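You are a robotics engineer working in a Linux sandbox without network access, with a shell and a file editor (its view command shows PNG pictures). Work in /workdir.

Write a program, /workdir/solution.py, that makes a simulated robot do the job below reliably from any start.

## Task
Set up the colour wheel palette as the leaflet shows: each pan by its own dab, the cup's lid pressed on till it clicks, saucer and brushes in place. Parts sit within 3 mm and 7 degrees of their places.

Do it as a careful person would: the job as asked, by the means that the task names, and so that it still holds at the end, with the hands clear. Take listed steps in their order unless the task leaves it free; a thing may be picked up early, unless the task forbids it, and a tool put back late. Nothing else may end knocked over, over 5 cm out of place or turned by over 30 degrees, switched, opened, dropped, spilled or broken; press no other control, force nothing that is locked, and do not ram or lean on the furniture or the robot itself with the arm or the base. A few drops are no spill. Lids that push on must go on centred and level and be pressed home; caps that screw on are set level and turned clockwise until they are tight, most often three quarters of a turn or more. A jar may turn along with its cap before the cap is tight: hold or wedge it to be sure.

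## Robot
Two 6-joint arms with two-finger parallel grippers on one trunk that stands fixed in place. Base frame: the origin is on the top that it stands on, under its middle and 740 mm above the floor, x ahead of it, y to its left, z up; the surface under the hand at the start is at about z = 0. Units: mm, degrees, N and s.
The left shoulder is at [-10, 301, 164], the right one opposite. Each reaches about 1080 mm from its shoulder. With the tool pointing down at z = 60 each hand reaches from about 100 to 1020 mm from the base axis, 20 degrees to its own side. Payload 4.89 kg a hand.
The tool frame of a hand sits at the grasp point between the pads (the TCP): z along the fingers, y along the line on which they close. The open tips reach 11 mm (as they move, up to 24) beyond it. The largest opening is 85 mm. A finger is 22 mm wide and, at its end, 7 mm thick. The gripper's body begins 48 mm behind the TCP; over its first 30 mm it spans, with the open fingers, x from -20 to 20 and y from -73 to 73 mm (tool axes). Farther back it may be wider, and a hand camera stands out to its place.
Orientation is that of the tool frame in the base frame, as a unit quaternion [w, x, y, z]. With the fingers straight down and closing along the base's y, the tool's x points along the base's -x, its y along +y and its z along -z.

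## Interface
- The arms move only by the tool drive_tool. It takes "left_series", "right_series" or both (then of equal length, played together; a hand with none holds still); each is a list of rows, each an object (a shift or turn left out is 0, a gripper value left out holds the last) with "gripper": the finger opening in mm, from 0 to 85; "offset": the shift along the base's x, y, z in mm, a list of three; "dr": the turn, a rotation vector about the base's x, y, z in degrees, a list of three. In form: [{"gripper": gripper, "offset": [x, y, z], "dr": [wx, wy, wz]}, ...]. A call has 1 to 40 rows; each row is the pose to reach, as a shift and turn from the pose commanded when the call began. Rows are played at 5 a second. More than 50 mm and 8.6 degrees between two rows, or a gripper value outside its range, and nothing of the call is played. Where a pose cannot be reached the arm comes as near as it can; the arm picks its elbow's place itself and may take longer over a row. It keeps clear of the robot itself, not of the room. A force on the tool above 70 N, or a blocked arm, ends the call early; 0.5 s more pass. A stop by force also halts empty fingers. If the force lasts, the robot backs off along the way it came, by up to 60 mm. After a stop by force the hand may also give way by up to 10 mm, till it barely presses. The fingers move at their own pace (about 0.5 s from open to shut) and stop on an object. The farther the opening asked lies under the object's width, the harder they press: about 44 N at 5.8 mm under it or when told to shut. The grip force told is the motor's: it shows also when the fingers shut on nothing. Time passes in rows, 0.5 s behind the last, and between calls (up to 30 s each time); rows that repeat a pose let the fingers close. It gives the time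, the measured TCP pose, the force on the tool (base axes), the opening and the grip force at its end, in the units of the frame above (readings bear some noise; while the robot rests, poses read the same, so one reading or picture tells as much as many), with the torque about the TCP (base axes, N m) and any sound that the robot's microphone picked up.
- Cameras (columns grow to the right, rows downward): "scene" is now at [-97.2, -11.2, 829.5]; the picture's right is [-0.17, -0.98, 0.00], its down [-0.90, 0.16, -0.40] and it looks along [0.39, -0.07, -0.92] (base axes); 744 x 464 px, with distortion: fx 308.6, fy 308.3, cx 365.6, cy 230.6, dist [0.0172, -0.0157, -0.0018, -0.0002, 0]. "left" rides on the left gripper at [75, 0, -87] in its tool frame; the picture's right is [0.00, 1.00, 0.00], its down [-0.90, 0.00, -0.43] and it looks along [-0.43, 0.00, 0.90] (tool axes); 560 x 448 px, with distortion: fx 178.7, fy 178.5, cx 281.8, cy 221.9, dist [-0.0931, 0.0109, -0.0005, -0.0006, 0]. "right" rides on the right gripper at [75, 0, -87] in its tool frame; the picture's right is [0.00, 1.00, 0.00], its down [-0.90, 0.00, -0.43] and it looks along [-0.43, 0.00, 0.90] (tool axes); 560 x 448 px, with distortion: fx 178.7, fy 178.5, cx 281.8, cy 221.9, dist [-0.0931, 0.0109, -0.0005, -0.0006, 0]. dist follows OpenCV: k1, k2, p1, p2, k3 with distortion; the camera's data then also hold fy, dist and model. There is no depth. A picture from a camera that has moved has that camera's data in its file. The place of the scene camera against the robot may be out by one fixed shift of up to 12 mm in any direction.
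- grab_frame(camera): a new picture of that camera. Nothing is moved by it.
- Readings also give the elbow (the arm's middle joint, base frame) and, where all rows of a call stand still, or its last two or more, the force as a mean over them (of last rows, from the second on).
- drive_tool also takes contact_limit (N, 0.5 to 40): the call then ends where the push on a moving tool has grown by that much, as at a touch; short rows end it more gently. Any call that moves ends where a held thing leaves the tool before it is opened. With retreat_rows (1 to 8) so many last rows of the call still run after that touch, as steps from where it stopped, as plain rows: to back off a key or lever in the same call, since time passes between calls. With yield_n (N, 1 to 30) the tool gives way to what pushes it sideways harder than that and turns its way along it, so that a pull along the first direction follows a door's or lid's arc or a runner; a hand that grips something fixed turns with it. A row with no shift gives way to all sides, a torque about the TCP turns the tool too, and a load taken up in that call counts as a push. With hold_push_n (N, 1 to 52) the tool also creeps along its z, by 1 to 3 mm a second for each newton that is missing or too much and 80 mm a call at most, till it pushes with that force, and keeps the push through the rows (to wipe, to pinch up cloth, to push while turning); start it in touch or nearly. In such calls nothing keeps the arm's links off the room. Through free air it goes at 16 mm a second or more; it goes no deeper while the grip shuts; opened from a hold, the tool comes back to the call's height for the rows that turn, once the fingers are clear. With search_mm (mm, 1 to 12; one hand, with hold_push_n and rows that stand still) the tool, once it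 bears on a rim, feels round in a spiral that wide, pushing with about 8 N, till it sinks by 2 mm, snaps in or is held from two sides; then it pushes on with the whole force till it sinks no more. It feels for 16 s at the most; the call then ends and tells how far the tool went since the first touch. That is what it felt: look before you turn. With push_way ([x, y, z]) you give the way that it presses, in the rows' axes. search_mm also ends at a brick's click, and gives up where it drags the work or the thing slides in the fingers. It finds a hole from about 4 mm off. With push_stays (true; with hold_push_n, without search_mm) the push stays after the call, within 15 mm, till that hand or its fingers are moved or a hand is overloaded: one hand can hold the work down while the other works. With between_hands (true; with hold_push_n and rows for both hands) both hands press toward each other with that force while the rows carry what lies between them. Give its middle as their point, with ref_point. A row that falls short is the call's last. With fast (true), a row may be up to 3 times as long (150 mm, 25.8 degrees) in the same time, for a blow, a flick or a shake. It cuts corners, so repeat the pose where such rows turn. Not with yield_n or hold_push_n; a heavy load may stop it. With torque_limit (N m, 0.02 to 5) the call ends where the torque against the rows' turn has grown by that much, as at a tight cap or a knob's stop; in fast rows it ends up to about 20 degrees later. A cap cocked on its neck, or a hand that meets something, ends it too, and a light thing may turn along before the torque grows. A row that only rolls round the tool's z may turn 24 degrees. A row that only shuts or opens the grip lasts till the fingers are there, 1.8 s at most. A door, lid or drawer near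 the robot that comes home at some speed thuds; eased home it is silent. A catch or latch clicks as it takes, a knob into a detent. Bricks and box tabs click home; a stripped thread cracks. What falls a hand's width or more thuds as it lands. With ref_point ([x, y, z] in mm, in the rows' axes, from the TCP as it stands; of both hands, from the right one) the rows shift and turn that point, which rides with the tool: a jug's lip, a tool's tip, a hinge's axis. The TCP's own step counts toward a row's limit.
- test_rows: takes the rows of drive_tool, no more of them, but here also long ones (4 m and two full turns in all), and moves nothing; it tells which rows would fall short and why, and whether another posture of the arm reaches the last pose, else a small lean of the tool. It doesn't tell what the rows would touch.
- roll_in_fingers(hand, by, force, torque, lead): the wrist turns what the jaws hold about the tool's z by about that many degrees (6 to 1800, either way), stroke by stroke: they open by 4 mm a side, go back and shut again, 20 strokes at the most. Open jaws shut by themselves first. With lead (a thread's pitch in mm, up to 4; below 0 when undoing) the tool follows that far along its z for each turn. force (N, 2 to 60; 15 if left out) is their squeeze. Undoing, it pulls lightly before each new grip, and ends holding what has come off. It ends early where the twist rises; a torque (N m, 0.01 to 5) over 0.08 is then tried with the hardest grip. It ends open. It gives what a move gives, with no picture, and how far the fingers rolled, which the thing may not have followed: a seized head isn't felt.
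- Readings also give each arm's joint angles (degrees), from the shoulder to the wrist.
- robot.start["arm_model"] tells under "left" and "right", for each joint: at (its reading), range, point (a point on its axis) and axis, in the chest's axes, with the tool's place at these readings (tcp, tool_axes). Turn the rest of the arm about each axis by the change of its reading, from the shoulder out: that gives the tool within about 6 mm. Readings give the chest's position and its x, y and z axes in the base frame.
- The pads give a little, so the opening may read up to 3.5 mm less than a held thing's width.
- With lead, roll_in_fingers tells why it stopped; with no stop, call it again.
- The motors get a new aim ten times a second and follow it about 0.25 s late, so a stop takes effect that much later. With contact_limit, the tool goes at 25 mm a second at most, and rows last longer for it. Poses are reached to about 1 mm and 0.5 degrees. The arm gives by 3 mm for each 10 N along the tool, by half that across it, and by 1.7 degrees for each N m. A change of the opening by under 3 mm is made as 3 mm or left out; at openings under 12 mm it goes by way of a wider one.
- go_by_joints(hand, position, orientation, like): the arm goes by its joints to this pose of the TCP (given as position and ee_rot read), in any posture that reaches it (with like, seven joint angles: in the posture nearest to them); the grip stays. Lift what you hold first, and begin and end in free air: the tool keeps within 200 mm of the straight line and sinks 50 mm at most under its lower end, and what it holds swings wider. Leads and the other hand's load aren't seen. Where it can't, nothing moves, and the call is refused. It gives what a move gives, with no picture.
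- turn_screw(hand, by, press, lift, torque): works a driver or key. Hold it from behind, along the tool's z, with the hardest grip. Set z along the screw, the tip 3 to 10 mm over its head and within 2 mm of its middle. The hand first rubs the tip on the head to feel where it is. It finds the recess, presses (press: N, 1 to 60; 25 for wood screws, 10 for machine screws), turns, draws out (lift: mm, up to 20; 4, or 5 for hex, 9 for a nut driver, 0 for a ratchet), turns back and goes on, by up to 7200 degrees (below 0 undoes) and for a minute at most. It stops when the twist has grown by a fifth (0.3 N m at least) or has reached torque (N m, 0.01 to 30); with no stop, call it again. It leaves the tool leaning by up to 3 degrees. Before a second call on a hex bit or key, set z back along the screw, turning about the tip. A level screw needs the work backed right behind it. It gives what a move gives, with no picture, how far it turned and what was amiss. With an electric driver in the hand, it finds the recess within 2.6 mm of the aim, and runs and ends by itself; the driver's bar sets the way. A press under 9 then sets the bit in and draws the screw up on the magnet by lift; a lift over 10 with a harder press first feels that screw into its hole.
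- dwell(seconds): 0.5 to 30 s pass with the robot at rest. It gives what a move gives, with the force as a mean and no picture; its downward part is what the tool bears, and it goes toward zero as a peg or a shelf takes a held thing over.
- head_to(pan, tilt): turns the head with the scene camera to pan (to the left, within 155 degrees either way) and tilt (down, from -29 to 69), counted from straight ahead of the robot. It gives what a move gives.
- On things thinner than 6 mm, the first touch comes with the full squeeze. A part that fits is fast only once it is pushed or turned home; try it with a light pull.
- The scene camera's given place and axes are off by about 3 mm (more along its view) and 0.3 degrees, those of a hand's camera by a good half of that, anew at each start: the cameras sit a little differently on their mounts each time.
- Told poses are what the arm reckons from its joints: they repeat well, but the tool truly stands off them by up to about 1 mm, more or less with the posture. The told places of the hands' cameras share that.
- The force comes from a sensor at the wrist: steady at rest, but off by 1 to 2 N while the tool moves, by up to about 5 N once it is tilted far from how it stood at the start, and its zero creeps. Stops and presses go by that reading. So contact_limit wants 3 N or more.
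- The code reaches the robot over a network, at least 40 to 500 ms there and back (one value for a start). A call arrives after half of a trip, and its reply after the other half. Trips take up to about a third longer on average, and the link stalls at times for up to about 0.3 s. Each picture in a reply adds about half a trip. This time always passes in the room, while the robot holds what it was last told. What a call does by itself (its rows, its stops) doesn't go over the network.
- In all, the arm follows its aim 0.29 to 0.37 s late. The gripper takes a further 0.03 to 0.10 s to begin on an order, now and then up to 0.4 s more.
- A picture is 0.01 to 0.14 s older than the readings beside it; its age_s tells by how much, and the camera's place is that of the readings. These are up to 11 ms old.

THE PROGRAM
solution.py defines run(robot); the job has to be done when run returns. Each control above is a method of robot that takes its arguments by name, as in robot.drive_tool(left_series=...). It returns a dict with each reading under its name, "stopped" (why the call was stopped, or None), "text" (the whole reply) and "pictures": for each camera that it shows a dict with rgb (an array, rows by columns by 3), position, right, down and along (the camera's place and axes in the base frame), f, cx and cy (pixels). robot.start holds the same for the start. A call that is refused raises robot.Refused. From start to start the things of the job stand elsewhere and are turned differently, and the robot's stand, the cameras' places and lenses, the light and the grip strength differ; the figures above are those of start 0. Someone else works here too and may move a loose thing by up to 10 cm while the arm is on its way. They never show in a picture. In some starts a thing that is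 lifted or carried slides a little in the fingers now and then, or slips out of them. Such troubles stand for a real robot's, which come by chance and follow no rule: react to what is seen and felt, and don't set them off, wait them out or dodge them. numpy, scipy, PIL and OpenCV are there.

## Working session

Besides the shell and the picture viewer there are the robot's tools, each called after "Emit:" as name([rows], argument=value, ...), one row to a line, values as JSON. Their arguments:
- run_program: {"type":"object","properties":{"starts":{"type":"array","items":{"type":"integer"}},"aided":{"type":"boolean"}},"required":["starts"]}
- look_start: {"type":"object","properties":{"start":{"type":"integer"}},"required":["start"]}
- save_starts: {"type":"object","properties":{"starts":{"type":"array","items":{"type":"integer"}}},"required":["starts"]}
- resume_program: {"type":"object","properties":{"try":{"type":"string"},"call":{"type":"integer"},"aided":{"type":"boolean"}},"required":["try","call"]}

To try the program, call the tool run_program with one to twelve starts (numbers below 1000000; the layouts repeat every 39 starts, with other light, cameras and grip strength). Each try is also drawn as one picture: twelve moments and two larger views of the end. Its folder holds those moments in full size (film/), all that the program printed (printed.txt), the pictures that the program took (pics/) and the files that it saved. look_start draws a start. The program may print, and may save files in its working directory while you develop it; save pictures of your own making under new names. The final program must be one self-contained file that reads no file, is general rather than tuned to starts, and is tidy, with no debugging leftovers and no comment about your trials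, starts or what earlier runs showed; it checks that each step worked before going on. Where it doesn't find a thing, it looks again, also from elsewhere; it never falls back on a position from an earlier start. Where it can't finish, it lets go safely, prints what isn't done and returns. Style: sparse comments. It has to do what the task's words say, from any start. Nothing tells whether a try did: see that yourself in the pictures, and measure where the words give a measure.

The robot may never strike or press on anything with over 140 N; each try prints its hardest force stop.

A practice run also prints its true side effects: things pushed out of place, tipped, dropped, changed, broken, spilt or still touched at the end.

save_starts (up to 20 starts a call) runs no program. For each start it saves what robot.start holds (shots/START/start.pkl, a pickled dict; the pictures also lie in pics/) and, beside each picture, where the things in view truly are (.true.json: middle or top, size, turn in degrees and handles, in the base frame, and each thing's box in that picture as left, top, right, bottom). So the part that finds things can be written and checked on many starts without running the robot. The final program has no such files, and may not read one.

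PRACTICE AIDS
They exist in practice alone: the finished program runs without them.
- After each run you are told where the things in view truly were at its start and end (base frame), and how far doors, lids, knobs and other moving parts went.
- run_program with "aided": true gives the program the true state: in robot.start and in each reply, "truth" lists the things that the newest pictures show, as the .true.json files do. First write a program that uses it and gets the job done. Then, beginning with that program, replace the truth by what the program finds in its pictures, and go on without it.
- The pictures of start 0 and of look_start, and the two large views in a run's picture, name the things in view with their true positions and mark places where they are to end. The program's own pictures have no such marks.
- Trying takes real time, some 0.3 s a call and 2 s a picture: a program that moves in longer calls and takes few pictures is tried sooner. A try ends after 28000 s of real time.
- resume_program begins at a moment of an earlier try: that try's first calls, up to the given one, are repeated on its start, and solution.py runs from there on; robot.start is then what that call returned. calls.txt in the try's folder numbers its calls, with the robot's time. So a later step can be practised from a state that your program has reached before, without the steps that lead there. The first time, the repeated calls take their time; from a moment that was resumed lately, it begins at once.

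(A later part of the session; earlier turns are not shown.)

Emit:
run_program(starts=[50730,54601,54605,54609,54613,54617,54621,54625,54629,54633,54637])

```text
start 50730: the program ran to its end; ended at 1284 s after 776 calls; force stops 0; side effects: none; picture: runs/080_start50730/film.png
truly, at the start (base frame, mm): colour wheel palette middle [302.0, -120.0, 18.0], turned -90.0 degrees; blue paint pan middle [172.0, 263.0, 11.0], turned 98.0 degrees; orange paint pan middle [226.0, 159.0, 14.0], turned 13.0 degrees; black paint pan middle [213.0, 71.0, 12.0], turned -81.0 degrees; green paint pan middle [269.0, 271.0, 14.0], turned 145.0 degrees; pink paint pan middle [321.0, 172.0, 14.0], turned -156.0 degrees; grey paint pan middle [287.0, 114.0, 14.0], turned 3.0 degrees; red paint pan middle [171.0, -349.0, 12.0], turned 58.0 degrees; teal paint pan middle [227.0, -444.0, 14.0], turned -22.0 degrees; brown paint pan middle [173.0, -487.0, 12.0], turned 67.0 degrees; yellow paint pan middle [280.0, -309.0, 13.0], turned 117.0 degrees; purple paint pan middle [305.0, -414.0, 14.0], turned -159.0 degrees; beige paint pan middle [283.0, -520.0, 14.0], turned -99.0 degrees; wash brush middle [362.0, -432.0, 76.0], turned -90.0 degrees; quill brush middle [362.0, -494.0, 76.0], turned -90.0 degrees; water cup middle [362.0, 114.0, 28.0], turned -90.0 degrees
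truly, at the end (base frame, mm): colour wheel palette middle [299.0, -121.0, 18.0], turned -89.0 degrees; blue paint pan middle [238.0, -170.0, 17.0], turned -149.0 degrees; orange paint pan middle [363.0, -168.0, 17.0], turned -29.0 degrees; black paint pan middle [335.0, -70.0, 17.0], turned -119.0 degrees; green paint pan middle [236.0, -97.0, 17.0], turned -29.0 degrees; pink paint pan middle [301.0, -205.0, 17.0], turned 91.0 degrees; grey paint pan middle [362.0, -96.0, 17.0], turned 31.0 degrees; red paint pan middle [337.0, -195.0, 17.0], turned 121.0 degrees; teal paint pan middle [228.0, -134.0, 17.0], turned 1.0 degrees; brown paint pan middle [298.0, -60.0, 17.0], turned -89.0 degrees; yellow paint pan middle [372.0, -132.0, 17.0], turned -179.0 degrees; purple paint pan middle [265.0, -196.0, 17.0], turned -119.0 degrees; beige paint pan middle [263.0, -71.0, 17.0], turned 121.0 degrees; wash brush middle [335.0, -256.0, 79.0], turned -59.0 degrees; quill brush middle [268.0, -258.0, 79.0], turned -99.0 degrees; water cup middle [299.0, -133.0, 31.0], turned -99.0 degrees
purple pan: it is not where it was
black pan: it is not where it was
black pan: it is not where it was
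Everything is in its place.

start 54601: the program ran to its end; ended at 957 s after 614 calls; force stops 0; side effects: none; picture: runs/080_start54601/film.png
truly, at the start (base frame, mm): colour wheel palette middle [302.0, -20.0, 18.0], turned -90.0 degrees; blue paint pan middle [207.0, 335.0, 14.0], turned 179.0 degrees; orange paint pan middle [188.0, 265.0, 14.0], turned 178.0 degrees; black paint pan middle [184.0, 213.0, 14.0], turned -28.0 degrees; green paint pan middle [257.0, 345.0, 14.0], turned 170.0 degrees; pink paint pan middle [300.0, 277.0, 14.0], turned 126.0 degrees; grey paint pan middle [248.0, 164.0, 11.0], turned -6.0 degrees; red paint pan middle [181.0, -208.0, 12.0], turned -81.0 degrees; teal paint pan middle [175.0, -315.0, 12.0], turned -138.0 degrees; brown paint pan middle [184.0, -418.0, 14.0], turned -80.0 degrees; yellow paint pan middle [324.0, -236.0, 14.0], turned 44.0 degrees; purple paint pan middle [287.0, -320.0, 14.0], turned -9.0 degrees; beige paint pan middle [307.0, -439.0, 11.0], turned -24.0 degrees; wash brush middle [362.0, -332.0, 76.0], turned -90.0 degrees; quill brush middle [362.0, -394.0, 76.0], turned -90.0 degrees; water cup middle [411.0, 231.0, 27.0], turned -64.0 degrees
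truly, at the end (base frame, mm): colour wheel palette middle [299.0, -21.0, 18.0], turned -89.0 degrees; blue paint pan middle [237.0, -69.0, 17.0], turned 31.0 degrees; orange paint pan middle [361.0, -68.0, 17.0], turned 151.0 degrees; black paint pan middle [334.0, 30.0, 17.0], turned -119.0 degrees; green paint pan middle [237.0, 3.0, 17.0], turned 151.0 degrees; pink paint pan middle [300.0, -104.0, 17.0], turned 91.0 degrees; grey paint pan middle [360.0, 4.0, 17.0], turned 31.0 degrees; red paint pan middle [335.0, -94.0, 17.0], turned -59.0 degrees; teal paint pan middle [227.0, -33.0, 17.0], turned -179.0 degrees; brown paint pan middle [298.0, 39.0, 17.0], turned 91.0 degrees; yellow paint pan middle [370.0, -32.0, 17.0], turned 1.0 degrees; purple paint pan middle [264.0, -95.0, 17.0], turned 61.0 degrees; beige paint pan middle [263.0, 29.0, 17.0], turned 121.0 degrees; wash brush middle [334.0, -156.0, 79.0], turned -100.0 degrees; quill brush middle [268.0, -157.0, 79.0], turned -39.0 degrees; water cup middle [299.0, -32.0, 31.0], turned -83.0 degrees
beige pan: it slipped out of the fingers
cup: it is not where it was
Everything is in its place.

start 54605: the program ran to its end; ended at 767 s after 562 calls; force stops 0; side effects: none; picture: runs/080_start54605/film.png
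truly, at the start (base frame, mm): colour wheel palette middle [316.0, -18.0, 18.0], turned -91.0 degrees; blue paint pan middle [212.0, 390.0, 13.0], turned -41.0 degrees; orange paint pan middle [178.0, 252.0, 13.0], turned -25.0 degrees; black paint pan middle [237.0, 224.0, 14.0], turned 158.0 degrees; green paint pan middle [259.0, 330.0, 14.0], turned -54.0 degrees; pink paint pan middle [287.0, 280.0, 14.0], turned -1.0 degrees; grey paint pan middle [287.0, 212.0, 14.0], turned 4.0 degrees; red paint pan middle [197.0, -213.0, 8.0], turned -142.0 degrees; teal paint pan middle [214.0, -342.0, 14.0], turned -16.0 degrees; brown paint pan middle [233.0, -414.0, 14.0], turned 89.0 degrees; yellow paint pan middle [272.0, -295.0, 14.0], turned 79.0 degrees; purple paint pan middle [316.0, -343.0, 14.0], turned -36.0 degrees; beige paint pan middle [280.0, -415.0, 14.0], turned 7.0 degrees; wash brush middle [358.0, -364.0, 76.0], turned -94.0 degrees; quill brush middle [354.0, -426.0, 76.0], turned -94.0 degrees; water cup middle [379.0, 196.0, 28.0], turned 5.0 degrees
truly, at the end (base frame, mm): colour wheel palette middle [317.0, -18.0, 18.0], turned -92.0 degrees; blue paint pan middle [253.0, -64.0, 17.0], turned 28.0 degrees; orange paint pan middle [378.0, -68.0, 17.0], turned -32.0 degrees; black paint pan middle [354.0, 31.0, 17.0], turned -122.0 degrees; green paint pan middle [255.0, 8.0, 17.0], turned -32.0 degrees; pink paint pan middle [313.0, -102.0, 17.0], turned -92.0 degrees; grey paint pan middle [379.0, 4.0, 17.0], turned 28.0 degrees; red paint pan middle [350.0, -93.0, 17.0], turned -62.0 degrees; teal paint pan middle [244.0, -28.0, 17.0], turned -2.0 degrees; brown paint pan middle [318.0, 42.0, 17.0], turned 88.0 degrees; yellow paint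 pan middle [388.0, -33.0, 17.0], turned -2.0 degrees; purple paint pan middle [278.0, -91.0, 17.0], turned 58.0 degrees; beige paint pan middle [282.0, 34.0, 17.0], turned 118.0 degrees; wash brush middle [345.0, -154.0, 79.0], turned -85.0 degrees; quill brush middle [279.0, -153.0, 79.0], turned -85.0 degrees; water cup middle [316.0, -30.0, 31.0], turned 13.0 degrees
Everything is in its place.

start 54609: the program ran to its end; ended at 823 s after 569 calls; force stops 0; side effects: none; picture: runs/080_start54609/film.png
truly, at the start (base frame, mm): colour wheel palette middle [244.0, -31.0, 18.0], turned 13.0 degrees; blue paint pan middle [180.0, 366.0, 14.0], turned -101.0 degrees; orange paint pan middle [223.0, 282.0, 14.0], turned -35.0 degrees; black paint pan middle [222.0, 203.0, 14.0], turned 98.0 degrees; green paint pan middle [275.0, 370.0, 14.0], turned -11.0 degrees; pink paint pan middle [277.0, 302.0, 14.0], turned 0.0 degrees; grey paint pan middle [283.0, 255.0, 14.0], turned 5.0 degrees; red paint pan middle [174.0, -221.0, 12.0], turned -29.0 degrees; teal paint pan middle [174.0, -344.0, 12.0], turned 39.0 degrees; brown paint pan middle [185.0, -405.0, 14.0], turned 53.0 degrees; yellow paint pan middle [338.0, -264.0, 14.0], turned -45.0 degrees; purple paint pan middle [271.0, -325.0, 14.0], turned 107.0 degrees; beige paint pan middle [288.0, -439.0, 11.0], turned -59.0 degrees; wash brush middle [362.0, -332.0, 76.0], turned -90.0 degrees; quill brush middle [362.0, -394.0, 76.0], turned -90.0 degrees; water cup middle [359.0, 271.0, 28.0], turned -16.0 degrees
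truly, at the end (base frame, mm): colour wheel palette middle [245.0, -31.0, 18.0], turned 13.0 degrees; blue paint pan middle [305.0, -81.0, 17.0], turned 133.0 degrees; orange paint pan middle [276.0, 40.0, 17.0], turned -107.0 degrees; black paint pan middle [187.0, -8.0, 17.0], turned 163.0 degrees; green paint pan middle [235.0, -98.0, 17.0], turned 73.0 degrees; pink paint pan middle [326.0, -12.0, 17.0], turned 13.0 degrees; grey paint pan middle [206.0, 24.0, 17.0], turned -47.0 degrees; red paint pan middle [309.0, 21.0, 17.0], turned 43.0 degrees; teal paint pan middle [272.0, -98.0, 17.0], turned -77.0 degrees; brown paint pan middle [186.0, -45.0, 17.0], turned -167.0 degrees; yellow paint pan middle [239.0, 42.0, 17.0], turned 103.0 degrees; purple paint pan middle [324.0, -49.0, 17.0], turned 163.0 degrees; beige paint pan middle [203.0, -78.0, 17.0], turned 43.0 degrees; wash brush middle [369.0, 33.0, 79.0], turned -96.0 degrees; quill brush middle [383.0, -32.0, 79.0], turned -97.0 degrees; water cup middle [256.0, -29.0, 31.0], turned -22.0 degrees
brown pan: its place cannot be reached with this grip
Everything is in its place.

start 54613: the program ran to its end; ended at 889 s after 635 calls; force stops 0; side effects: none; picture: runs/080_start54613/film.png
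truly, at the start (base frame, mm): colour wheel palette middle [309.0, -22.0, 18.0], turned -95.0 degrees; blue paint pan middle [188.0, 397.0, 11.0], turned -154.0 degrees; orange paint pan middle [187.0, 299.0, 14.0], turned -69.0 degrees; black paint pan middle [221.0, 213.0, 14.0], turned 13.0 degrees; green paint pan middle [298.0, 367.0, 14.0], turned 112.0 degrees; pink paint pan middle [290.0, 282.0, 14.0], turned 0.0 degrees; grey paint pan middle [294.0, 184.0, 14.0], turned -19.0 degrees; red paint pan middle [234.0, -246.0, 14.0], turned -139.0 degrees; teal paint pan middle [233.0, -308.0, 14.0], turned -10.0 degrees; brown paint pan middle [226.0, -398.0, 14.0], turned 130.0 degrees; yellow paint pan middle [287.0, -252.0, 14.0], turned -8.0 degrees; purple paint pan middle [307.0, -343.0, 14.0], turned -122.0 degrees; beige paint pan middle [334.0, -438.0, 12.0], turned 130.0 degrees; wash brush middle [362.0, -332.0, 76.0], turned -90.0 degrees; quill brush middle [362.0, -394.0, 76.0], turned -90.0 degrees; water cup middle [366.0, 215.0, 28.0], turned -89.0 degrees
truly, at the end (base frame, mm): colour wheel palette middle [303.0, -23.0, 18.0], turned -94.0 degrees; blue paint pan middle [238.0, -66.0, 17.0], turned 26.0 degrees; orange paint pan middle [362.0, -75.0, 17.0], turned 146.0 degrees; black paint pan middle [342.0, 25.0, 17.0], turned -124.0 degrees; green paint pan middle [242.0, 5.0, 17.0], turned -35.0 degrees; pink paint pan middle [298.0, -106.0, 17.0], turned -94.0 degrees; grey paint pan middle [366.0, -3.0, 17.0], turned 26.0 degrees; red paint pan middle [334.0, -99.0, 17.0], turned -64.0 degrees; teal paint pan middle [231.0, -30.0, 17.0], turned -4.0 degrees; brown paint pan middle [308.0, 38.0, 17.0], turned 86.0 degrees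; yellow paint pan middle [374.0, -40.0, 17.0], turned -4.0 degrees; purple paint pan middle [263.0, -94.0, 17.0], turned -124.0 degrees; beige paint pan middle [271.0, 30.0, 17.0], turned 116.0 degrees; wash brush middle [327.0, -160.0, 79.0], turned -83.0 degrees; quill brush middle [261.0, -156.0, 79.0], turned -83.0 degrees; water cup middle [302.0, -35.0, 31.0], turned -84.0 degrees
beige pan: it slipped out of the fingers
lid: the looks at it do not agree
Everything is in its place.

start 54617: the program ran to its end; ended at 888 s after 649 calls; force stops 0; side effects: none; picture: runs/080_start54617/film.png
truly, at the start (base frame, mm): colour wheel palette middle [299.0, -15.0, 18.0], turned -87.0 degrees; blue paint pan middle [188.0, 329.0, 14.0], turned -21.0 degrees; orange paint pan middle [237.0, 295.0, 14.0], turned -110.0 degrees; black paint pan middle [213.0, 229.0, 14.0], turned 11.0 degrees; green paint pan middle [273.0, 367.0, 14.0], turned -130.0 degrees; pink paint pan middle [299.0, 280.0, 14.0], turned -23.0 degrees; grey paint pan middle [283.0, 228.0, 14.0], turned 3.0 degrees; red paint pan middle [189.0, -224.0, 14.0], turned 29.0 degrees; teal paint pan middle [247.0, -297.0, 14.0], turned -55.0 degrees; brown paint pan middle [212.0, -381.0, 14.0], turned 53.0 degrees; yellow paint pan middle [289.0, -222.0, 14.0], turned 97.0 degrees; purple paint pan middle [327.0, -289.0, 14.0], turned -18.0 degrees; beige paint pan middle [362.0, -418.0, 12.0], turned 137.0 degrees; wash brush middle [372.0, -312.0, 76.0], turned -86.0 degrees; quill brush middle [377.0, -373.0, 76.0], turned -86.0 degrees; water cup middle [346.0, 211.0, 28.0], turned 148.0 degrees
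truly, at the end (base frame, mm): colour wheel palette middle [294.0, -16.0, 18.0], turned -87.0 degrees; blue paint pan middle [234.0, -67.0, 17.0], turned -147.0 degrees; orange paint pan middle [359.0, -60.0, 17.0], turned 154.0 degrees; black paint pan middle [326.0, 37.0, 17.0], turned 63.0 degrees; green paint pan middle [230.0, 5.0, 17.0], turned 154.0 degrees; pink paint pan middle [298.0, -99.0, 17.0], turned -86.0 degrees; grey paint pan middle [355.0, 12.0, 17.0], turned 33.0 degrees; red paint pan middle [334.0, -87.0, 17.0], turned 123.0 degrees; teal paint pan middle [222.0, -31.0, 17.0], turned 3.0 degrees; brown paint pan middle [290.0, 44.0, 17.0], turned 93.0 degrees; yellow paint pan middle [367.0, -24.0, 17.0], turned -177.0 degrees; purple paint pan middle [262.0, -91.0, 17.0], turned 63.0 degrees; beige paint pan middle [255.0, 33.0, 17.0], turned 123.0 degrees; wash brush middle [334.0, -148.0, 79.0], turned -94.0 degrees; quill brush middle [268.0, -153.0, 79.0], turned -93.0 degrees; water cup middle [294.0, -27.0, 31.0], turned 141.0 degrees
Everything is in its place.

start 54621: the program ran to its end; ended at 1270 s after 737 calls; force stops 0; side effects: none; picture: runs/080_start54621/film.png
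truly, at the start (base frame, mm): colour wheel palette middle [311.0, -129.0, 18.0], turned -95.0 degrees; blue paint pan middle [236.0, 249.0, 14.0], turned -26.0 degrees; orange paint pan middle [172.0, 201.0, 11.0], turned -92.0 degrees; black paint pan middle [189.0, 126.0, 14.0], turned -101.0 degrees; green paint pan middle [318.0, 288.0, 13.0], turned 96.0 degrees; pink paint pan middle [287.0, 180.0, 14.0], turned -1.0 degrees; grey paint pan middle [270.0, 111.0, 14.0], turned -29.0 degrees; red paint pan middle [193.0, -341.0, 14.0], turned -134.0 degrees; teal paint pan middle [208.0, -432.0, 14.0], turned -79.0 degrees; brown paint pan middle [258.0, -538.0, 11.0], turned -12.0 degrees; yellow paint pan middle [249.0, -342.0, 14.0], turned 115.0 degrees; purple paint pan middle [297.0, -421.0, 14.0], turned -154.0 degrees; beige paint pan middle [287.0, -488.0, 14.0], turned 11.0 degrees; wash brush middle [362.0, -432.0, 76.0], turned -90.0 degrees; quill brush middle [362.0, -494.0, 76.0], turned -90.0 degrees; water cup middle [362.0, 112.0, 28.0], turned -90.0 degrees
truly, at the end (base frame, mm): colour wheel palette middle [312.0, -131.0, 18.0], turned -95.0 degrees; blue paint pan middle [246.0, -173.0, 17.0], turned -155.0 degrees; orange paint pan middle [370.0, -184.0, 17.0], turned -35.0 degrees; black paint pan middle [352.0, -84.0, 17.0], turned -124.0 degrees; green paint pan middle [252.0, -101.0, 17.0], turned 145.0 degrees; pink paint pan middle [304.0, -214.0, 17.0], turned -95.0 degrees; grey paint pan middle [377.0, -113.0, 17.0], turned 25.0 degrees; red paint pan middle [341.0, -208.0, 17.0], turned -65.0 degrees; teal paint pan middle [240.0, -137.0, 17.0], turned -5.0 degrees; brown paint pan middle [317.0, -71.0, 17.0], turned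 -95.0 degrees; yellow paint pan middle [382.0, -149.0, 17.0], turned 175.0 degrees; purple paint pan middle [270.0, -202.0, 17.0], turned -125.0 degrees; beige paint pan middle [281.0, -77.0, 17.0], turned 115.0 degrees; wash brush middle [332.0, -270.0, 79.0], turned -86.0 degrees; quill brush middle [267.0, -263.0, 79.0], turned -45.0 degrees; water cup middle [311.0, -143.0, 31.0], turned -85.0 degrees
saucer: it is not where it was
saucer: no grip can be reached
saucer: no grip can be reached
saucer: no grip can be reached
saucer: no grip can be reached
saucer: no grip can be reached
saucer: no grip can be reached
Not done: saucer

start 54625: the program ran to its end; ended at 1030 s after 604 calls; force stops 0; side effects: none; picture: runs/080_start54625/film.png
truly, at the start (base frame, mm): colour wheel palette middle [302.0, -20.0, 18.0], turned -90.0 degrees; blue paint pan middle [249.0, 367.0, 14.0], turned -40.0 degrees; orange paint pan middle [235.0, 294.0, 14.0], turned -130.0 degrees; black paint pan middle [231.0, 235.0, 14.0], turned -147.0 degrees; green paint pan middle [337.0, 390.0, 13.0], turned 80.0 degrees; pink paint pan middle [287.0, 280.0, 14.0], turned -1.0 degrees; grey paint pan middle [327.0, 170.0, 13.0], turned 89.0 degrees; red paint pan middle [176.0, -209.0, 11.0], turned -116.0 degrees; teal paint pan middle [232.0, -306.0, 14.0], turned 50.0 degrees; brown paint pan middle [234.0, -413.0, 14.0], turned -59.0 degrees; yellow paint pan middle [325.0, -231.0, 14.0], turned 120.0 degrees; purple paint pan middle [277.0, -357.0, 14.0], turned -93.0 degrees; beige paint pan middle [296.0, -435.0, 11.0], turned -168.0 degrees; wash brush middle [362.0, -332.0, 76.0], turned -90.0 degrees; quill brush middle [362.0, -394.0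, 76.0], turned -90.0 degrees; water cup middle [415.0, 192.0, 26.0], turned 0.0 degrees
truly, at the end (base frame, mm): colour wheel palette middle [300.0, -21.0, 18.0], turned -90.0 degrees; blue paint pan middle [237.0, -69.0, 17.0], turned -150.0 degrees; orange paint pan middle [362.0, -69.0, 17.0], turned 150.0 degrees; black paint pan middle [336.0, 29.0, 17.0], turned 60.0 degrees; green paint pan middle [238.0, 3.0, 17.0], turned 150.0 degrees; pink paint pan middle [299.0, -105.0, 17.0], turned -90.0 degrees; grey paint pan middle [363.0, 3.0, 17.0], turned 30.0 degrees; red paint pan middle [336.0, -95.0, 17.0], turned -60.0 degrees; teal paint pan middle [228.0, -33.0, 17.0], turned 0.0 degrees; brown paint pan middle [300.0, 39.0, 17.0], turned 90.0 degrees; yellow paint pan middle [371.0, -34.0, 17.0], turned 180.0 degrees; purple paint pan middle [264.0, -96.0, 17.0], turned -120.0 degrees; beige paint pan middle [265.0, 30.0, 17.0], turned 120.0 degrees; wash brush middle [333.0, -156.0, 79.0], turned -80.0 degrees; quill brush middle [265.0, -157.0, 79.0], turned -40.0 degrees; water cup middle [299.0, -33.0, 31.0], turned 12.0 degrees
orange pan: it does not go in
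Everything is in its place.

start 54629: the program ran to its end; ended at 1165 s after 661 calls; force stops 0; side effects: none; picture: runs/080_start54629/film.png
truly, at the start (base frame, mm): colour wheel palette middle [300.0, -27.0, 18.0], turned -95.0 degrees; blue paint pan middle [229.0, 393.0, 12.0], turned 3.0 degrees; orange paint pan middle [199.0, 294.0, 14.0], turned -79.0 degrees; black paint pan middle [217.0, 212.0, 14.0], turned 12.0 degrees; green paint pan middle [269.0, 319.0, 14.0], turned -170.0 degrees; pink paint pan middle [279.0, 253.0, 14.0], turned 51.0 degrees; grey paint pan middle [281.0, 190.0, 14.0], turned 62.0 degrees; red paint pan middle [179.0, -231.0, 13.0], turned -155.0 degrees; teal paint pan middle [171.0, -337.0, 11.0], turned -93.0 degrees; brown paint pan middle [181.0, -435.0, 12.0], turned -72.0 degrees; yellow paint pan middle [302.0, -250.0, 14.0], turned 71.0 degrees; purple paint pan middle [324.0, -308.0, 14.0], turned 75.0 degrees; beige paint pan middle [251.0, -437.0, 12.0], turned 115.0 degrees; wash brush middle [362.0, -332.0, 76.0], turned -90.0 degrees; quill brush middle [362.0, -394.0, 76.0], turned -90.0 degrees; water cup middle [366.0, 194.0, 28.0], turned 179.0 degrees
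truly, at the end (base frame, mm): colour wheel palette middle [298.0, -27.0, 18.0], turned -96.0 degrees; blue paint pan middle [232.0, -67.0, 17.0], turned 24.0 degrees; orange paint pan middle [356.0, -80.0, 17.0], turned 144.0 degrees; black paint pan middle [339.0, 21.0, 17.0], turned 54.0 degrees; green paint pan middle [239.0, 4.0, 17.0], turned 143.0 degrees; pink paint pan middle [290.0, -110.0, 17.0], turned -95.0 degrees; grey paint pan middle [363.0, -9.0, 17.0], turned 24.0 degrees; red paint pan middle [327.0, -104.0, 17.0], turned 114.0 degrees; teal paint pan middle [226.0, -31.0, 17.0], turned -6.0 degrees; brown paint pan middle [304.0, 34.0, 17.0], turned -96.0 degrees; yellow paint pan middle [369.0, -45.0, 17.0], turned -6.0 degrees; purple paint pan middle [255.0, -97.0, 17.0], turned 54.0 degrees; beige paint pan middle [268.0, 27.0, 17.0], turned 114.0 degrees; wash brush middle [318.0, -164.0, 79.0], turned -85.0 degrees; quill brush middle [252.0, -159.0, 79.0], turned -80.0 degrees; water cup middle [298.0, -38.0, 31.0], turned -177.0 degrees
lid: it did not click
Everything is in its place.

start 54633: the program ran to its end; ended at 811 s after 602 calls; force stops 0; side effects: none; picture: runs/080_start54633/film.png
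truly, at the start (base frame, mm): colour wheel palette middle [325.0, -136.0, 18.0], turned -89.0 degrees; blue paint pan middle [180.0, 293.0, 14.0], turned 121.0 degrees; orange paint pan middle [200.0, 242.0, 14.0], turned 89.0 degrees; black paint pan middle [204.0, 129.0, 14.0], turned 46.0 degrees; green paint pan middle [288.0, 290.0, 14.0], turned 173.0 degrees; pink paint pan middle [313.0, 258.0, 14.0], turned 148.0 degrees; grey paint pan middle [259.0, 141.0, 14.0], turned -4.0 degrees; red paint pan middle [182.0, -306.0, 12.0], turned 91.0 degrees; teal paint pan middle [217.0, -420.0, 14.0], turned -12.0 degrees; brown paint pan middle [195.0, -533.0, 12.0], turned 106.0 degrees; yellow paint pan middle [287.0, -352.0, 14.0], turned -8.0 degrees; purple paint pan middle [311.0, -418.0, 14.0], turned 23.0 degrees; beige paint pan middle [287.0, -488.0, 14.0], turned 11.0 degrees; wash brush middle [362.0, -432.0, 76.0], turned -90.0 degrees; quill brush middle [362.0, -494.0, 76.0], turned -90.0 degrees; water cup middle [324.0, 185.0, 28.0], turned 91.0 degrees
truly, at the end (base frame, mm): colour wheel palette middle [322.0, -134.0, 18.0], turned -89.0 degrees; blue paint pan middle [262.0, -184.0, 17.0], turned -149.0 degrees; orange paint pan middle [386.0, -181.0, 17.0], turned 151.0 degrees; black paint pan middle [357.0, -83.0, 17.0], turned 61.0 degrees; green paint pan middle [259.0, -111.0, 17.0], turned 151.0 degrees; pink paint pan middle [325.0, -218.0, 17.0], turned 92.0 degrees; grey paint pan middle [384.0, -109.0, 17.0], turned 31.0 degrees; red paint pan middle [360.0, -208.0, 17.0], turned 121.0 degrees; teal paint pan middle [251.0, -148.0, 17.0], turned 2.0 degrees; brown paint pan middle [321.0, -74.0, 17.0], turned 91.0 degrees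; yellow paint pan middle [395.0, -145.0, 17.0], turned 1.0 degrees; purple paint pan middle [288.0, -209.0, 17.0], turned 61.0 degrees; beige paint pan middle [286.0, -85.0, 17.0], turned 121.0 degrees; wash brush middle [359.0, -268.0, 79.0], turned -98.0 degrees; quill brush middle [293.0, -270.0, 79.0], turned -98.0 degrees; water cup middle [323.0, -146.0, 31.0], turned 71.0 degrees
cup: it does not go in
cup: it is not where it was
Everything is in its place.

start 54637: the program ran to its end; ended at 817 s after 572 calls; force stops 0; side effects: none; picture: runs/080_start54637/film.png
truly, at the start (base frame, mm): colour wheel palette middle [235.0, -29.0, 18.0], turned -2.0 degrees; blue paint pan middle [198.0, 311.0, 14.0], turned 13.0 degrees; orange paint pan middle [205.0, 255.0, 14.0], turned 90.0 degrees; black paint pan middle [226.0, 178.0, 14.0], turned 24.0 degrees; green paint pan middle [207.0, 363.0, 12.0], turned -11.0 degrees; pink paint pan middle [281.0, 259.0, 14.0], turned 10.0 degrees; grey paint pan middle [296.0, 219.0, 14.0], turned 1.0 degrees; red paint pan middle [234.0, -207.0, 8.0], turned 178.0 degrees; teal paint pan middle [237.0, -302.0, 14.0], turned -98.0 degrees; brown paint pan middle [226.0, -399.0, 14.0], turned 50.0 degrees; yellow paint pan middle [294.0, -262.0, 14.0], turned -12.0 degrees; purple paint pan middle [296.0, -309.0, 14.0], turned -154.0 degrees; beige paint pan middle [285.0, -397.0, 14.0], turned 7.0 degrees; wash brush middle [363.0, -346.0, 76.0], turned -94.0 degrees; quill brush middle [359.0, -408.0, 76.0], turned -94.0 degrees; water cup middle [398.0, 220.0, 28.0], turned 82.0 degrees
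truly, at the end (base frame, mm): colour wheel palette middle [233.0, -30.0, 18.0], turned -2.0 degrees; blue paint pan middle [279.0, -94.0, 17.0], turned -62.0 degrees; orange paint pan middle [283.0, 30.0, 17.0], turned 57.0 degrees; black paint pan middle [183.0, 7.0, 17.0], turned -31.0 degrees; green paint pan middle [207.0, -92.0, 17.0], turned 58.0 degrees; pink paint pan middle [317.0, -33.0, 17.0], turned -2.0 degrees; grey paint pan middle [211.0, 32.0, 17.0], turned -61.0 degrees; red paint pan middle [308.0, 2.0, 17.0], turned -152.0 degrees; teal paint pan middle [243.0, -103.0, 17.0], turned -92.0 degrees; brown paint pan middle [173.0, -28.0, 17.0], turned 178.0 degrees; yellow paint pan middle [247.0, 41.0, 17.0], turned 88.0 degrees; purple paint pan middle [306.0, -68.0, 17.0], turned 148.0 degrees; beige paint pan middle [181.0, -65.0, 17.0], turned 29.0 degrees; wash brush middle [370.0, -2.0, 79.0], turned -94.0 degrees; quill brush middle [367.0, -68.0, 79.0], turned -56.0 degrees; water cup middle [245.0, -31.0, 31.0], turned 80.0 degrees
teal pan: it is not where it was
Everything is in its place.
```

```bash
cd /workdir; python3 endm.py 080; cat endm.py; ls runs/080_start54621/pics/*.png | xargs -n1 basename | tr '\n' ' '; ls runs/080_start54621/film
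```

```text
import sys,glob,cv2,numpy as np,os,json
sys.path.insert(0,'/workdir')
import solution as S
tiles=[]
for d in sorted(glob.glob(f'runs/{sys.argv[1]}_start*')):
    fs=sorted(glob.glob(d+'/pics/*.png'),key=lambda f:int(os.path.basename(f).split('_')[0]))[::-1]
    for f in fs[:30]:
        j=json.load(open(f[:-4]+'.json'))
        if j['position'][2]>280: break
    im=cv2.imread(f)
    im=cv2.resize(im[0:300,130:430],(360,360),interpolation=cv2.INTER_CUBIC)
    cv2.putText(im,d.split('start')[1],(5,25),0,.8,(0,0,255),2); tiles.append(im)
while len(tiles)%4: tiles.append(np.zeros_like(tiles[0]))
cv2.imwrite('tmp/endm.png',np.vstack([np.hstack(tiles[i:i+4]) for i in range(0,len(tiles),4)]))
000_left.png 000_right.png 000_scene.png 008_left.png 012_left.png 015_left.png 019_left.png 024_left.png 028_right.png 031_right.png 035_right.png 039_right.png 044_right.png 050_right.png 056_right.png 066_right.png 075_right.png 079_right.png 086_left.png 092_left.png 102_left.png 110_left.png 113_left.png 121_right.png 128_right.png 137_right.png 147_right.png 150_right.png 155_left.png 161_left.png 171_left.png 179_left.png 182_left.png 188_right.png 193_right.png 203_right.png 208_right.png 212_right.png 217_left.png 222_left.png 231_left.png 240_left.png 243_left.png 249_right.png 254_right.png 264_right.png 270_right.png 273_right.png 276_right.png 282_left.png 288_left.png 297_left.png 303_left.png 306_left.png 312_right.png 317_right.png 325_right.png 332_right.png 335_right.png 341_left.png 347_left.png 351_left.png 355_left.png 364_left.png 373_left.png 376_left.png 379_left.png 384_left.png 388_left.png 397_left.png 403_left.png 406_left.png 409_left.png 416_right.png 421_right.png 436_right.png 441_right.png 444_right.png 450_left.png 455_left.png 464_left.png 469_left.png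 472_left.png 475_left.png 479_left.png 488_left.png 501_left.png 504_left.png 511_right.png 515_right.png 518_right.png 521_right.png 524_right.png 528_right.png 532_right.png 536_right.png 542_right.png 545_right.png 548_right.png 552_right.png 556_right.png 559_right.png 563_right.png 570_right.png 575_right.png 584_right.png 589_right.png 593_right.png 598_right.png 603_right.png 611_right.png 616_right.png 620_right.png 624_right.png 627_right.png 630_right.png 636_left.png 637_left.png 641_left.png 645_left.png 646_left.png 651_left.png 654_left.png 655_left.png 658_left.png 661_left.png 662_left.png 665_left.png 668_left.png 669_left.png 672_left.png 678_right.png 681_right.png 684_right.png 687_right.png 692_right.png 695_right.png 698_right.png 703_right.png 706_right.png 709_right.png 712_right.png 716_right.png 719_right.png 723_right.png 728_right.png 731_right.png 734_right.png 737_right.png 740_right.png 743_right.png 746_right.png 750_right.png 753_right.png 756_right.png 762_right.png 765_right.png 768_right.png 771_right.png 775_right.png 778_right.png 781_right.png 786_right.png 789_right.png 792_right.png 00_0s.png
01_43s.png
02_97s.png
03_144s.png
04_206s.png
05_292s.png
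06_458s.png
07_637s.png
08_791s.png
09_929s.png
10_1144s.png
11_1270s.png
```

View /workdir/tmp/endm.png

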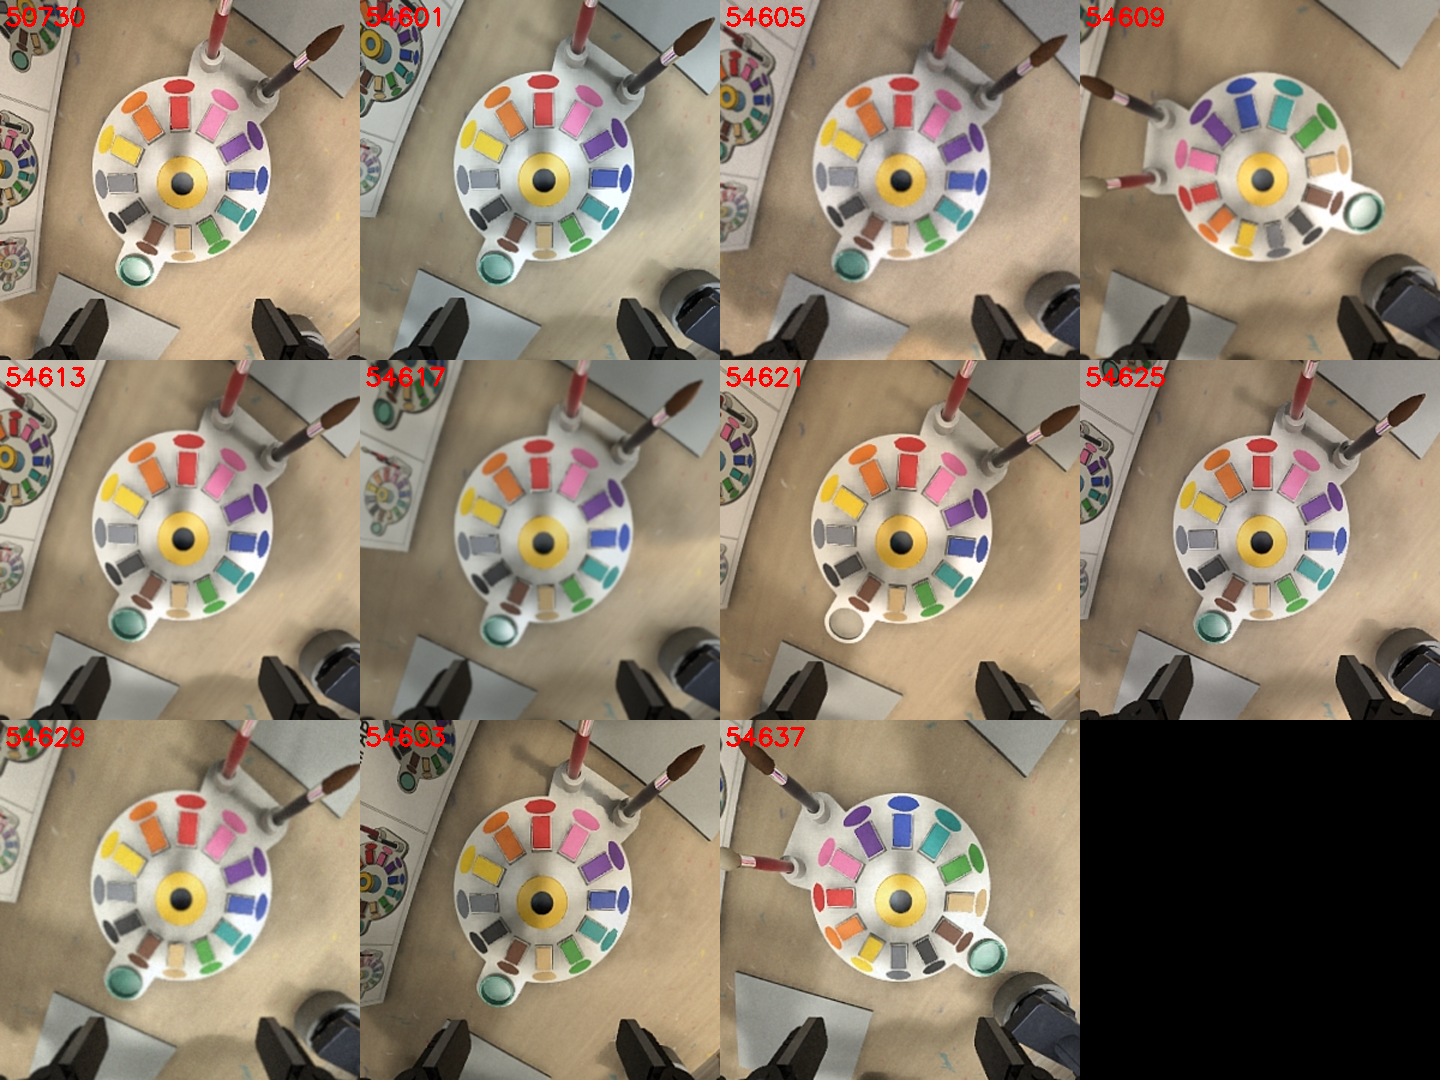

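View /workdir/runs/080_start54621/film.png

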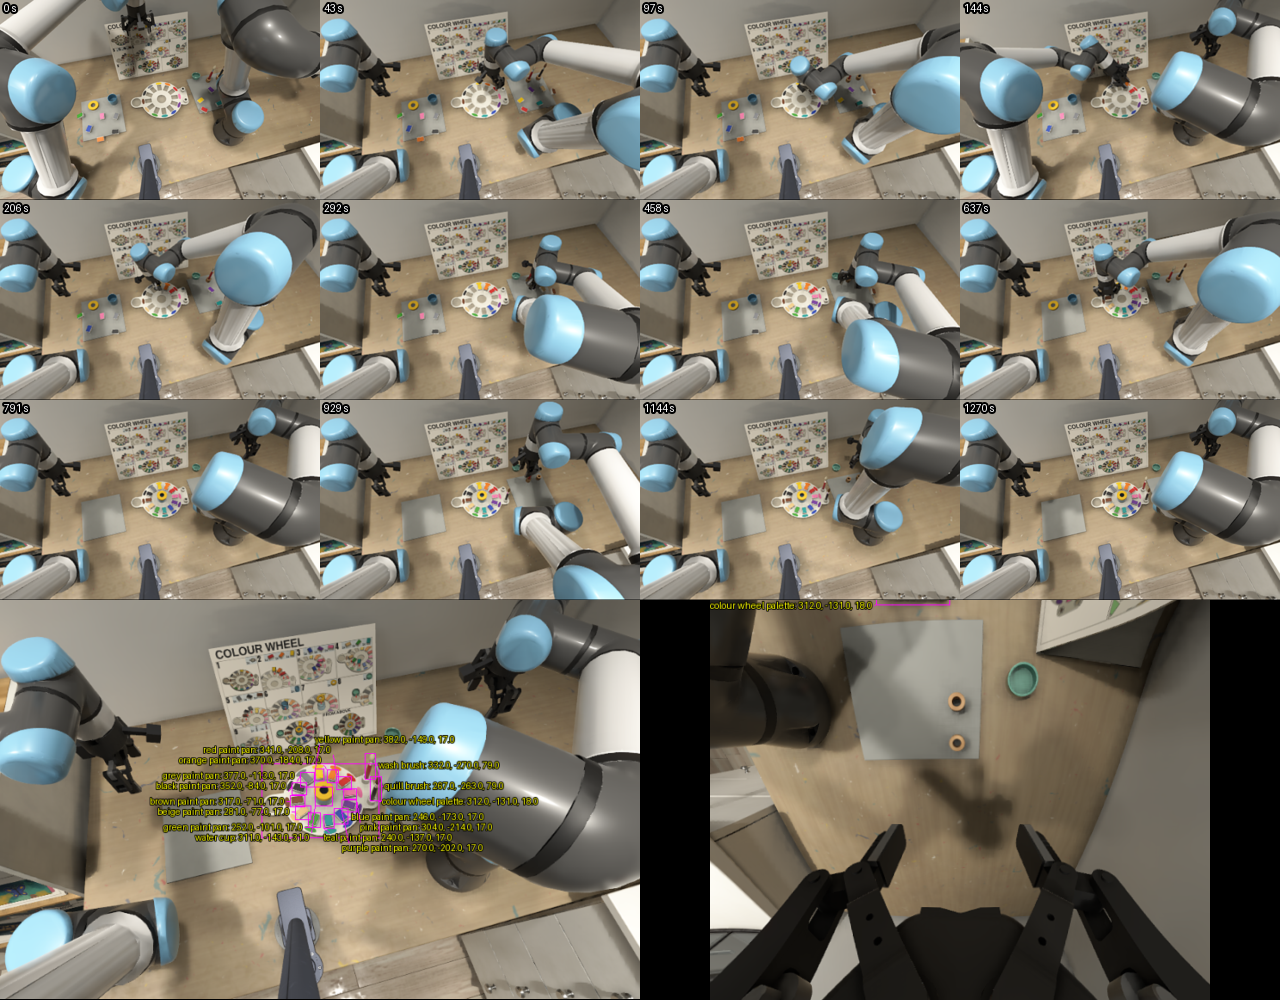

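```bash
cd /workdir; grep -n "no grip can be reached" -B62 -A6 solution.py; grep -n "def blocks" -A28 solution.py | sed -n 28,90p; grep -n "def clearance" -A26 solution.py; grep -n "def arms_for" -A8 solution.py; grep -n -i "leaflet" solution.py; sed -n 495,520p runs/080_start54621/calls.txt | tr '\n' ';'; cat runs/080_start54621/pics/792_right.json | head -c 600
```

```text
1450-        colour = max(part.coloured(views[-1:], T), part.coloured(part.views + views, T) * (backing[-1] > .42))
1451-        if not (backing[-1] > .33 and colour > .5 and self.sunk(part, T) < 6):
1452-            part.missed()
1453-            if isinstance(part, Pan):
1454-                self.find_beside(part, views[-1])
1455-            raise Trouble('it is not where it was')
1456-        part.pose = self.grounded(part, T)
1457-
1458-    def look_closely(self, part):
1459-        """Measures the part again from two sides, close by."""
1460-        arm, views = self.arms_for(part)[0], []
1461-        self.park(arm.other)
1462-        for _ in range(2):
1463-            views += self.look_across(arm, part, arm.pose)
1464-        if views:
1465-            self.observe(part, views if len(views) > 1 else part.views + views)
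1466-            part.found(part.pose, views)
1467-
1468-    # ------------------------------------------------------------ choosing a grip
1469-
1470-    def seat_poses(self, arm, part, grip, width):
1471-        """The tool poses that put the held part in its place, as (room, pose)."""
1472-        poses = self.seat(part) @ frame(R=yawed(np.array(part.seat_turns, float))) @ grip
1473-        blocks = self.blocks(part, deck=False)
1474-        room = np.min([arm.clearance(T, blocks, width + 5, np.zeros((0, 4)))
1475-                       for T in (poses, shifted(poses, (part.depth + 25) * UP))], 0)
1476-        return list(zip(room, poses))
1477-
1478-    def options(self, arm, part, level, direct):
1479-        """The best few (grip, width, opening) for that arm; direct ones can also set the part in its place."""
1480-        cost, grips, widths, openings, exact = part.grips(level)
1481-        tools, blocks = part.pose @ grips, self.blocks(part, deck=False)
1482-        room, lowest = np.zeros((2, len(tools)))
1483-        for opening in np.unique(openings):
1484-            k = openings == opening
1485-            room[k] = np.min([arm.clearance(back(tools[k], d), blocks, opening) for d in (0, part.above)], 0)
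1486-            tips = cuboid((-11, 11), (-opening / 2 - 3, opening / 2 + 3), [fingertip(widths[k][0] - 2)])
1487-            lowest[k] = (tools[k, 2, :3] @ tips.T).min(1) + tools[k, 2, 3]
1488-        floor = PALETTE_TOP if self.on_deck(part.pose[:3, 3]) else 0 if part.tilt(part.pose) < 5 else MAT - 1
1489-        turn = norm(rotvec(tools[:, :3, :3] @ arm.pose[:3, :3].T))
1490-        cost = cost + np.maximum(7 - room, 0) / 1.5 + turn / 70 + 1.2 * (lowest < MAT + .5)
1491-        for grip in part.tried_grips:
1492-            cost += 2.5 * ((abs(grips[:, :3, 1] @ grip[:3, 1]) > .99) & (norm((grips - grip)[:, :3, 3]) < 4))
1493-        possible = (room > (1.5 if level else 3.5)) & (lowest > floor + .5) & (exact | (not direct))
1494-        found = []
1495-        for k in [k for k in np.argsort(cost) if possible[k]][:150]:
1496-            seat_room = max(r for r, _ in self.seat_poses(arm, part, grips[k], widths[k])) if direct else 7
1497-            if seat_room > 1.5:
1498-                found.append((cost[k] + max(7 - seat_room, 0) / 1.5, k))
1499-                if len(found) == 8:
1500-                    break
1501-        return [(grips[k], widths[k], openings[k]) for _, k in sorted(found)[:3]]
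1502-
1503-    def grip_choices(self, part):
1504-        """Yields (arm, grip, width, opening, direct), the most promising first."""
1505-        near, far = self.arms_for(part)
1506-        for arm, level, direct in ((near, 0, True), (near, 1, True), (near, 2, False), (near, 1, False),
1507-                                   (far, 0, True), (far, 1, True), (near, 3, False), (far, 2, False)):
1508-            self.park(arm.other)
1509-            for option in self.options(arm, part, level, direct):
1510-                yield (arm, *option, direct)
1511-        part.lost = True
1512:        raise NoWay('no grip can be reached')
1513-
1514-    def reach_for(self, part):
1515-        """Brings an open hand to just above the part."""
1516-        for arm, grip, width, opening, direct in self.grip_choices(part):
1517-            goal = part.pose @ grip
1518-            try:
576-        turns = range(0, 360, (60 if level > 1 else 20) if self.round_now() else 90)
577-        lean, turn, low, shift, skew, roll = (
--
847:    def blocks(self):
848-        return super().blocks() + self.holder()
849-
850-    def handle(self, rgb):
851-        """Grows with a colour's likeness to this brush's handle."""
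852-        return tint(rgb) @ np.float32([3, -3]) if self.red else -np.log(rgb.max(-1) + 15)
853-
854-    def slope(self, views, T):
855-        return lambda inner, outer: self.handle(inner) - self.handle(outer)
856-
857-    def contour(self, view, T):
858-        """The flanks of the handle and the fronts of its ends."""
859-        front = unit(apply(inverse(T), view.origin) * [1, 1, 0])
860-        side, foot = np.cross(UP, front), self.hidden(T)
861-        pairs = [(5.4 * s * side + z * UP, s * side) for s in (-1, 1) for z in np.linspace(foot + 12, 86, 14)]
862-        pairs += [(5 * front * (z > 0) + s * side + z * UP, way * UP)
863-                  for z, way in ((foot, -1), (92, 1)) for s in (-1.5, 0, 1.5)]
864-        points, outward = np.array(pairs).transpose(1, 0, 2)
865-        return points, unit(view.project(apply(T, points + outward)) - view.project(apply(T, points)))
866-
867-    def evidence(self, views, feet, axis=UP):
868-        """For each of the feet, how well slanting views show the handle with its ferrule, and a holder round it."""
869-        total, count, foot = 0, 0, 22 * (axis[2] > .65)
870-        for view in views:
871-            ray = view.origin - feet - 100 * axis
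872-            side = unit(np.cross(axis, ray))
873-            front = np.cross(side, axis)
874-
875-            def likeness(z, aside=0):
--
1187:    def blocks(self, skip=None, deck=True):
1188-        found = [block(apply(self.palette, (123.6, y, 0)), SOCKET_TOP, 13) for y in (-33.1, 33.1)]
1189-        if not self.surveys:
1190-            found += [block((300, self.middle_y + y), 150, 0, (170, 150)) for y in (-330, 330)]
1191-        for part in self.parts:
1192-            if part is not skip and part.pose is not None and all(part is not arm.held for arm in self.arms):
1193-                found += part.blocks()
1194-                if part.lost and isinstance(part, Brush):
1195-                    found.append(block(self.seat(part)[:3, 3], 150, 10))
1196-        return found + self.holders + self.deck() * deck
1197-
1198-    def on_deck(self, p):
1199-        return block_distance(p * [1, 1, 0], self.deck()) < 0
1200-
1201-    def sunk(self, part, T):
1202-        """How deep the part would reach into the table or the palette at that pose."""
1203-        return (WELL_FLOOR if self.on_deck(part.middle(T)) else 0) - 1 - part.lowest(T)
1204-
1205-    def grounded(self, part, T):
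1206-        return shifted(T, max(self.sunk(part, T), 0) * UP)
1207-
1208-    def plausible(self, part, T):
1209-        return self.sunk(part, T) < 5 and not part.doubted(T)
1210-
1211-    def seat(self, part):
1212-        return self.palette @ part.seat
1213-
1214-    def rise(self):
1215-        """Lifts hands that start low, perhaps behind the leaflet, straight up."""
982:    def clearance(self, T, blocks, width=None, load=None):
983-        """For each pose, the least room to the robot itself, to the furniture and to the blocks."""
984-        T = np.reshape(T, (-1, 4, 4))
985-        p, r, posture = self.balls(T, self.width if width is None else width, self.load if load is None else load)
986-        own = [(segment_distance(p[:, :-6], a[:, None], b[:, None]) - r[:-6] - size).min(1)
987-               for a, b, size in posture.bars]
988-        q, sizes, away = self.other.balls(self.other.pose[None], self.other.width, self.other.load)
989-        big, theirs = r > 15, sizes > 15
990-        near = [(norm(p[:, big, None] - q[0, theirs]) - r[big, None] - sizes[theirs]).min((1, 2)) - 15]
991-        near += [(segment_distance(p, a[0], b[0]) - r - size).min(1) - 15 for a, b, size in away.bars]
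992-        feet = cdist(p.reshape(-1, 3), FEET).min(1).reshape(p.shape[:2]) - 56
993-        fixed = np.min([segment_distance(p, *MAST) - 20, block_distance(p, STAND), feet], 0) - 2
994-        around = np.minimum(self.job.furniture_distance(p), block_distance(p, blocks))
995-        return np.min([posture.room, np.min(own, 0) - 2, *near, (np.minimum(fixed, around) - r).min(1)], 0)
996-
997-    def rows(self, poses, width=None):
998-        start = self.pose
999-        grip = {} if width is None else {'gripper': float(width)}
1000-        rows, turn = [], np.zeros(3)
1001-        for T in poses:
1002-            short = rotvec(T[:3, :3] @ start[:3, :3].T)
1003-            turn = min((short, short - 360 * unit(short)), key=lambda v: norm(v - turn))
1004-            rows.append({'offset': (T[:3, 3] - start[:3, 3]).tolist(), 'dr': turn.tolist(), **grip})
1005-        return rows
1006-
1007-    def drive(self, rows, **options):
1008-        try:
1401:    def arms_for(self, part):
1402-        """Both arms, the one on the part's side first."""
1403-        left = part.pose is None or part.pose[1, 3] > self.middle_y
1404-        return self.arms if left else self.arms[::-1]
1405-
1406-    def search(self, part):
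1407-        for variant in range(4):
1408-            self.survey(self.arms_for(part)[:1] if variant == 0 else self.arms, variant)
1409-            if part.lost and variant == 0 and isinstance(part, Brush):
319:PAINTS = {  # in the leaflet's order: direction on the wheel, hue, saturation, lightness against the surroundings
931:def leaflet_parts(on_deck):
1166:        self.parts = leaflet_parts(self.on_deck)
1178:        """Distance to the leaflet behind the palette, the back wall, the side panel and the table."""
1180:        leaflet = np.max([(440 + .55 * z - x) * .87, z - 285, abs(y) - 310], 0)
1181:        return np.min([leaflet, 700 - x, np.max([545 - y, z - 240, 190 - x], 0), z], 0)
1215:        """Lifts hands that start low, perhaps behind the leaflet, straight up."""
1307:        if self.surveys:  # the corner beside the leaflet
495 824.9 s grab_frame;496 825.4 s test_rows;497 829.3 s drive_tool;498 829.7 s grab_frame;499 830.2 s test_rows;500 834.0 s drive_tool;501 834.4 s grab_frame;502 835.0 s test_rows;503 840.4 s drive_tool;504 842.9 s drive_tool;505 843.4 s grab_frame;506 848.1 s test_rows;507 851.8 s drive_tool;508 852.1 s grab_frame;509 852.7 s test_rows;510 858.7 s drive_tool;511 862.7 s drive_tool;512 863.1 s grab_frame;513 864.5 s test_rows;514 870.1 s drive_tool;515 871.9 s drive_tool;516 873.3 s test_rows;517 878.1 s drive_tool;518 878.6 s grab_frame;519 880.7 s drive_tool;520 881.1 s test_rows;{"position": [319.3, -155.6, 291.5], "right": [-0.8657, -0.5006, 0.0017], "down": [-0.4515, 0.7823, 0.4291], "along": [-0.2161, 0.3707, -0.9032], "f": 178.7, "cx": 281.8, "cy": 221.9, "fy": 178.5, "dist": [-0.0931, 0.0109, -0.0005, -0.0006, 0], "model": "radial", "age_s": 0.037}
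```

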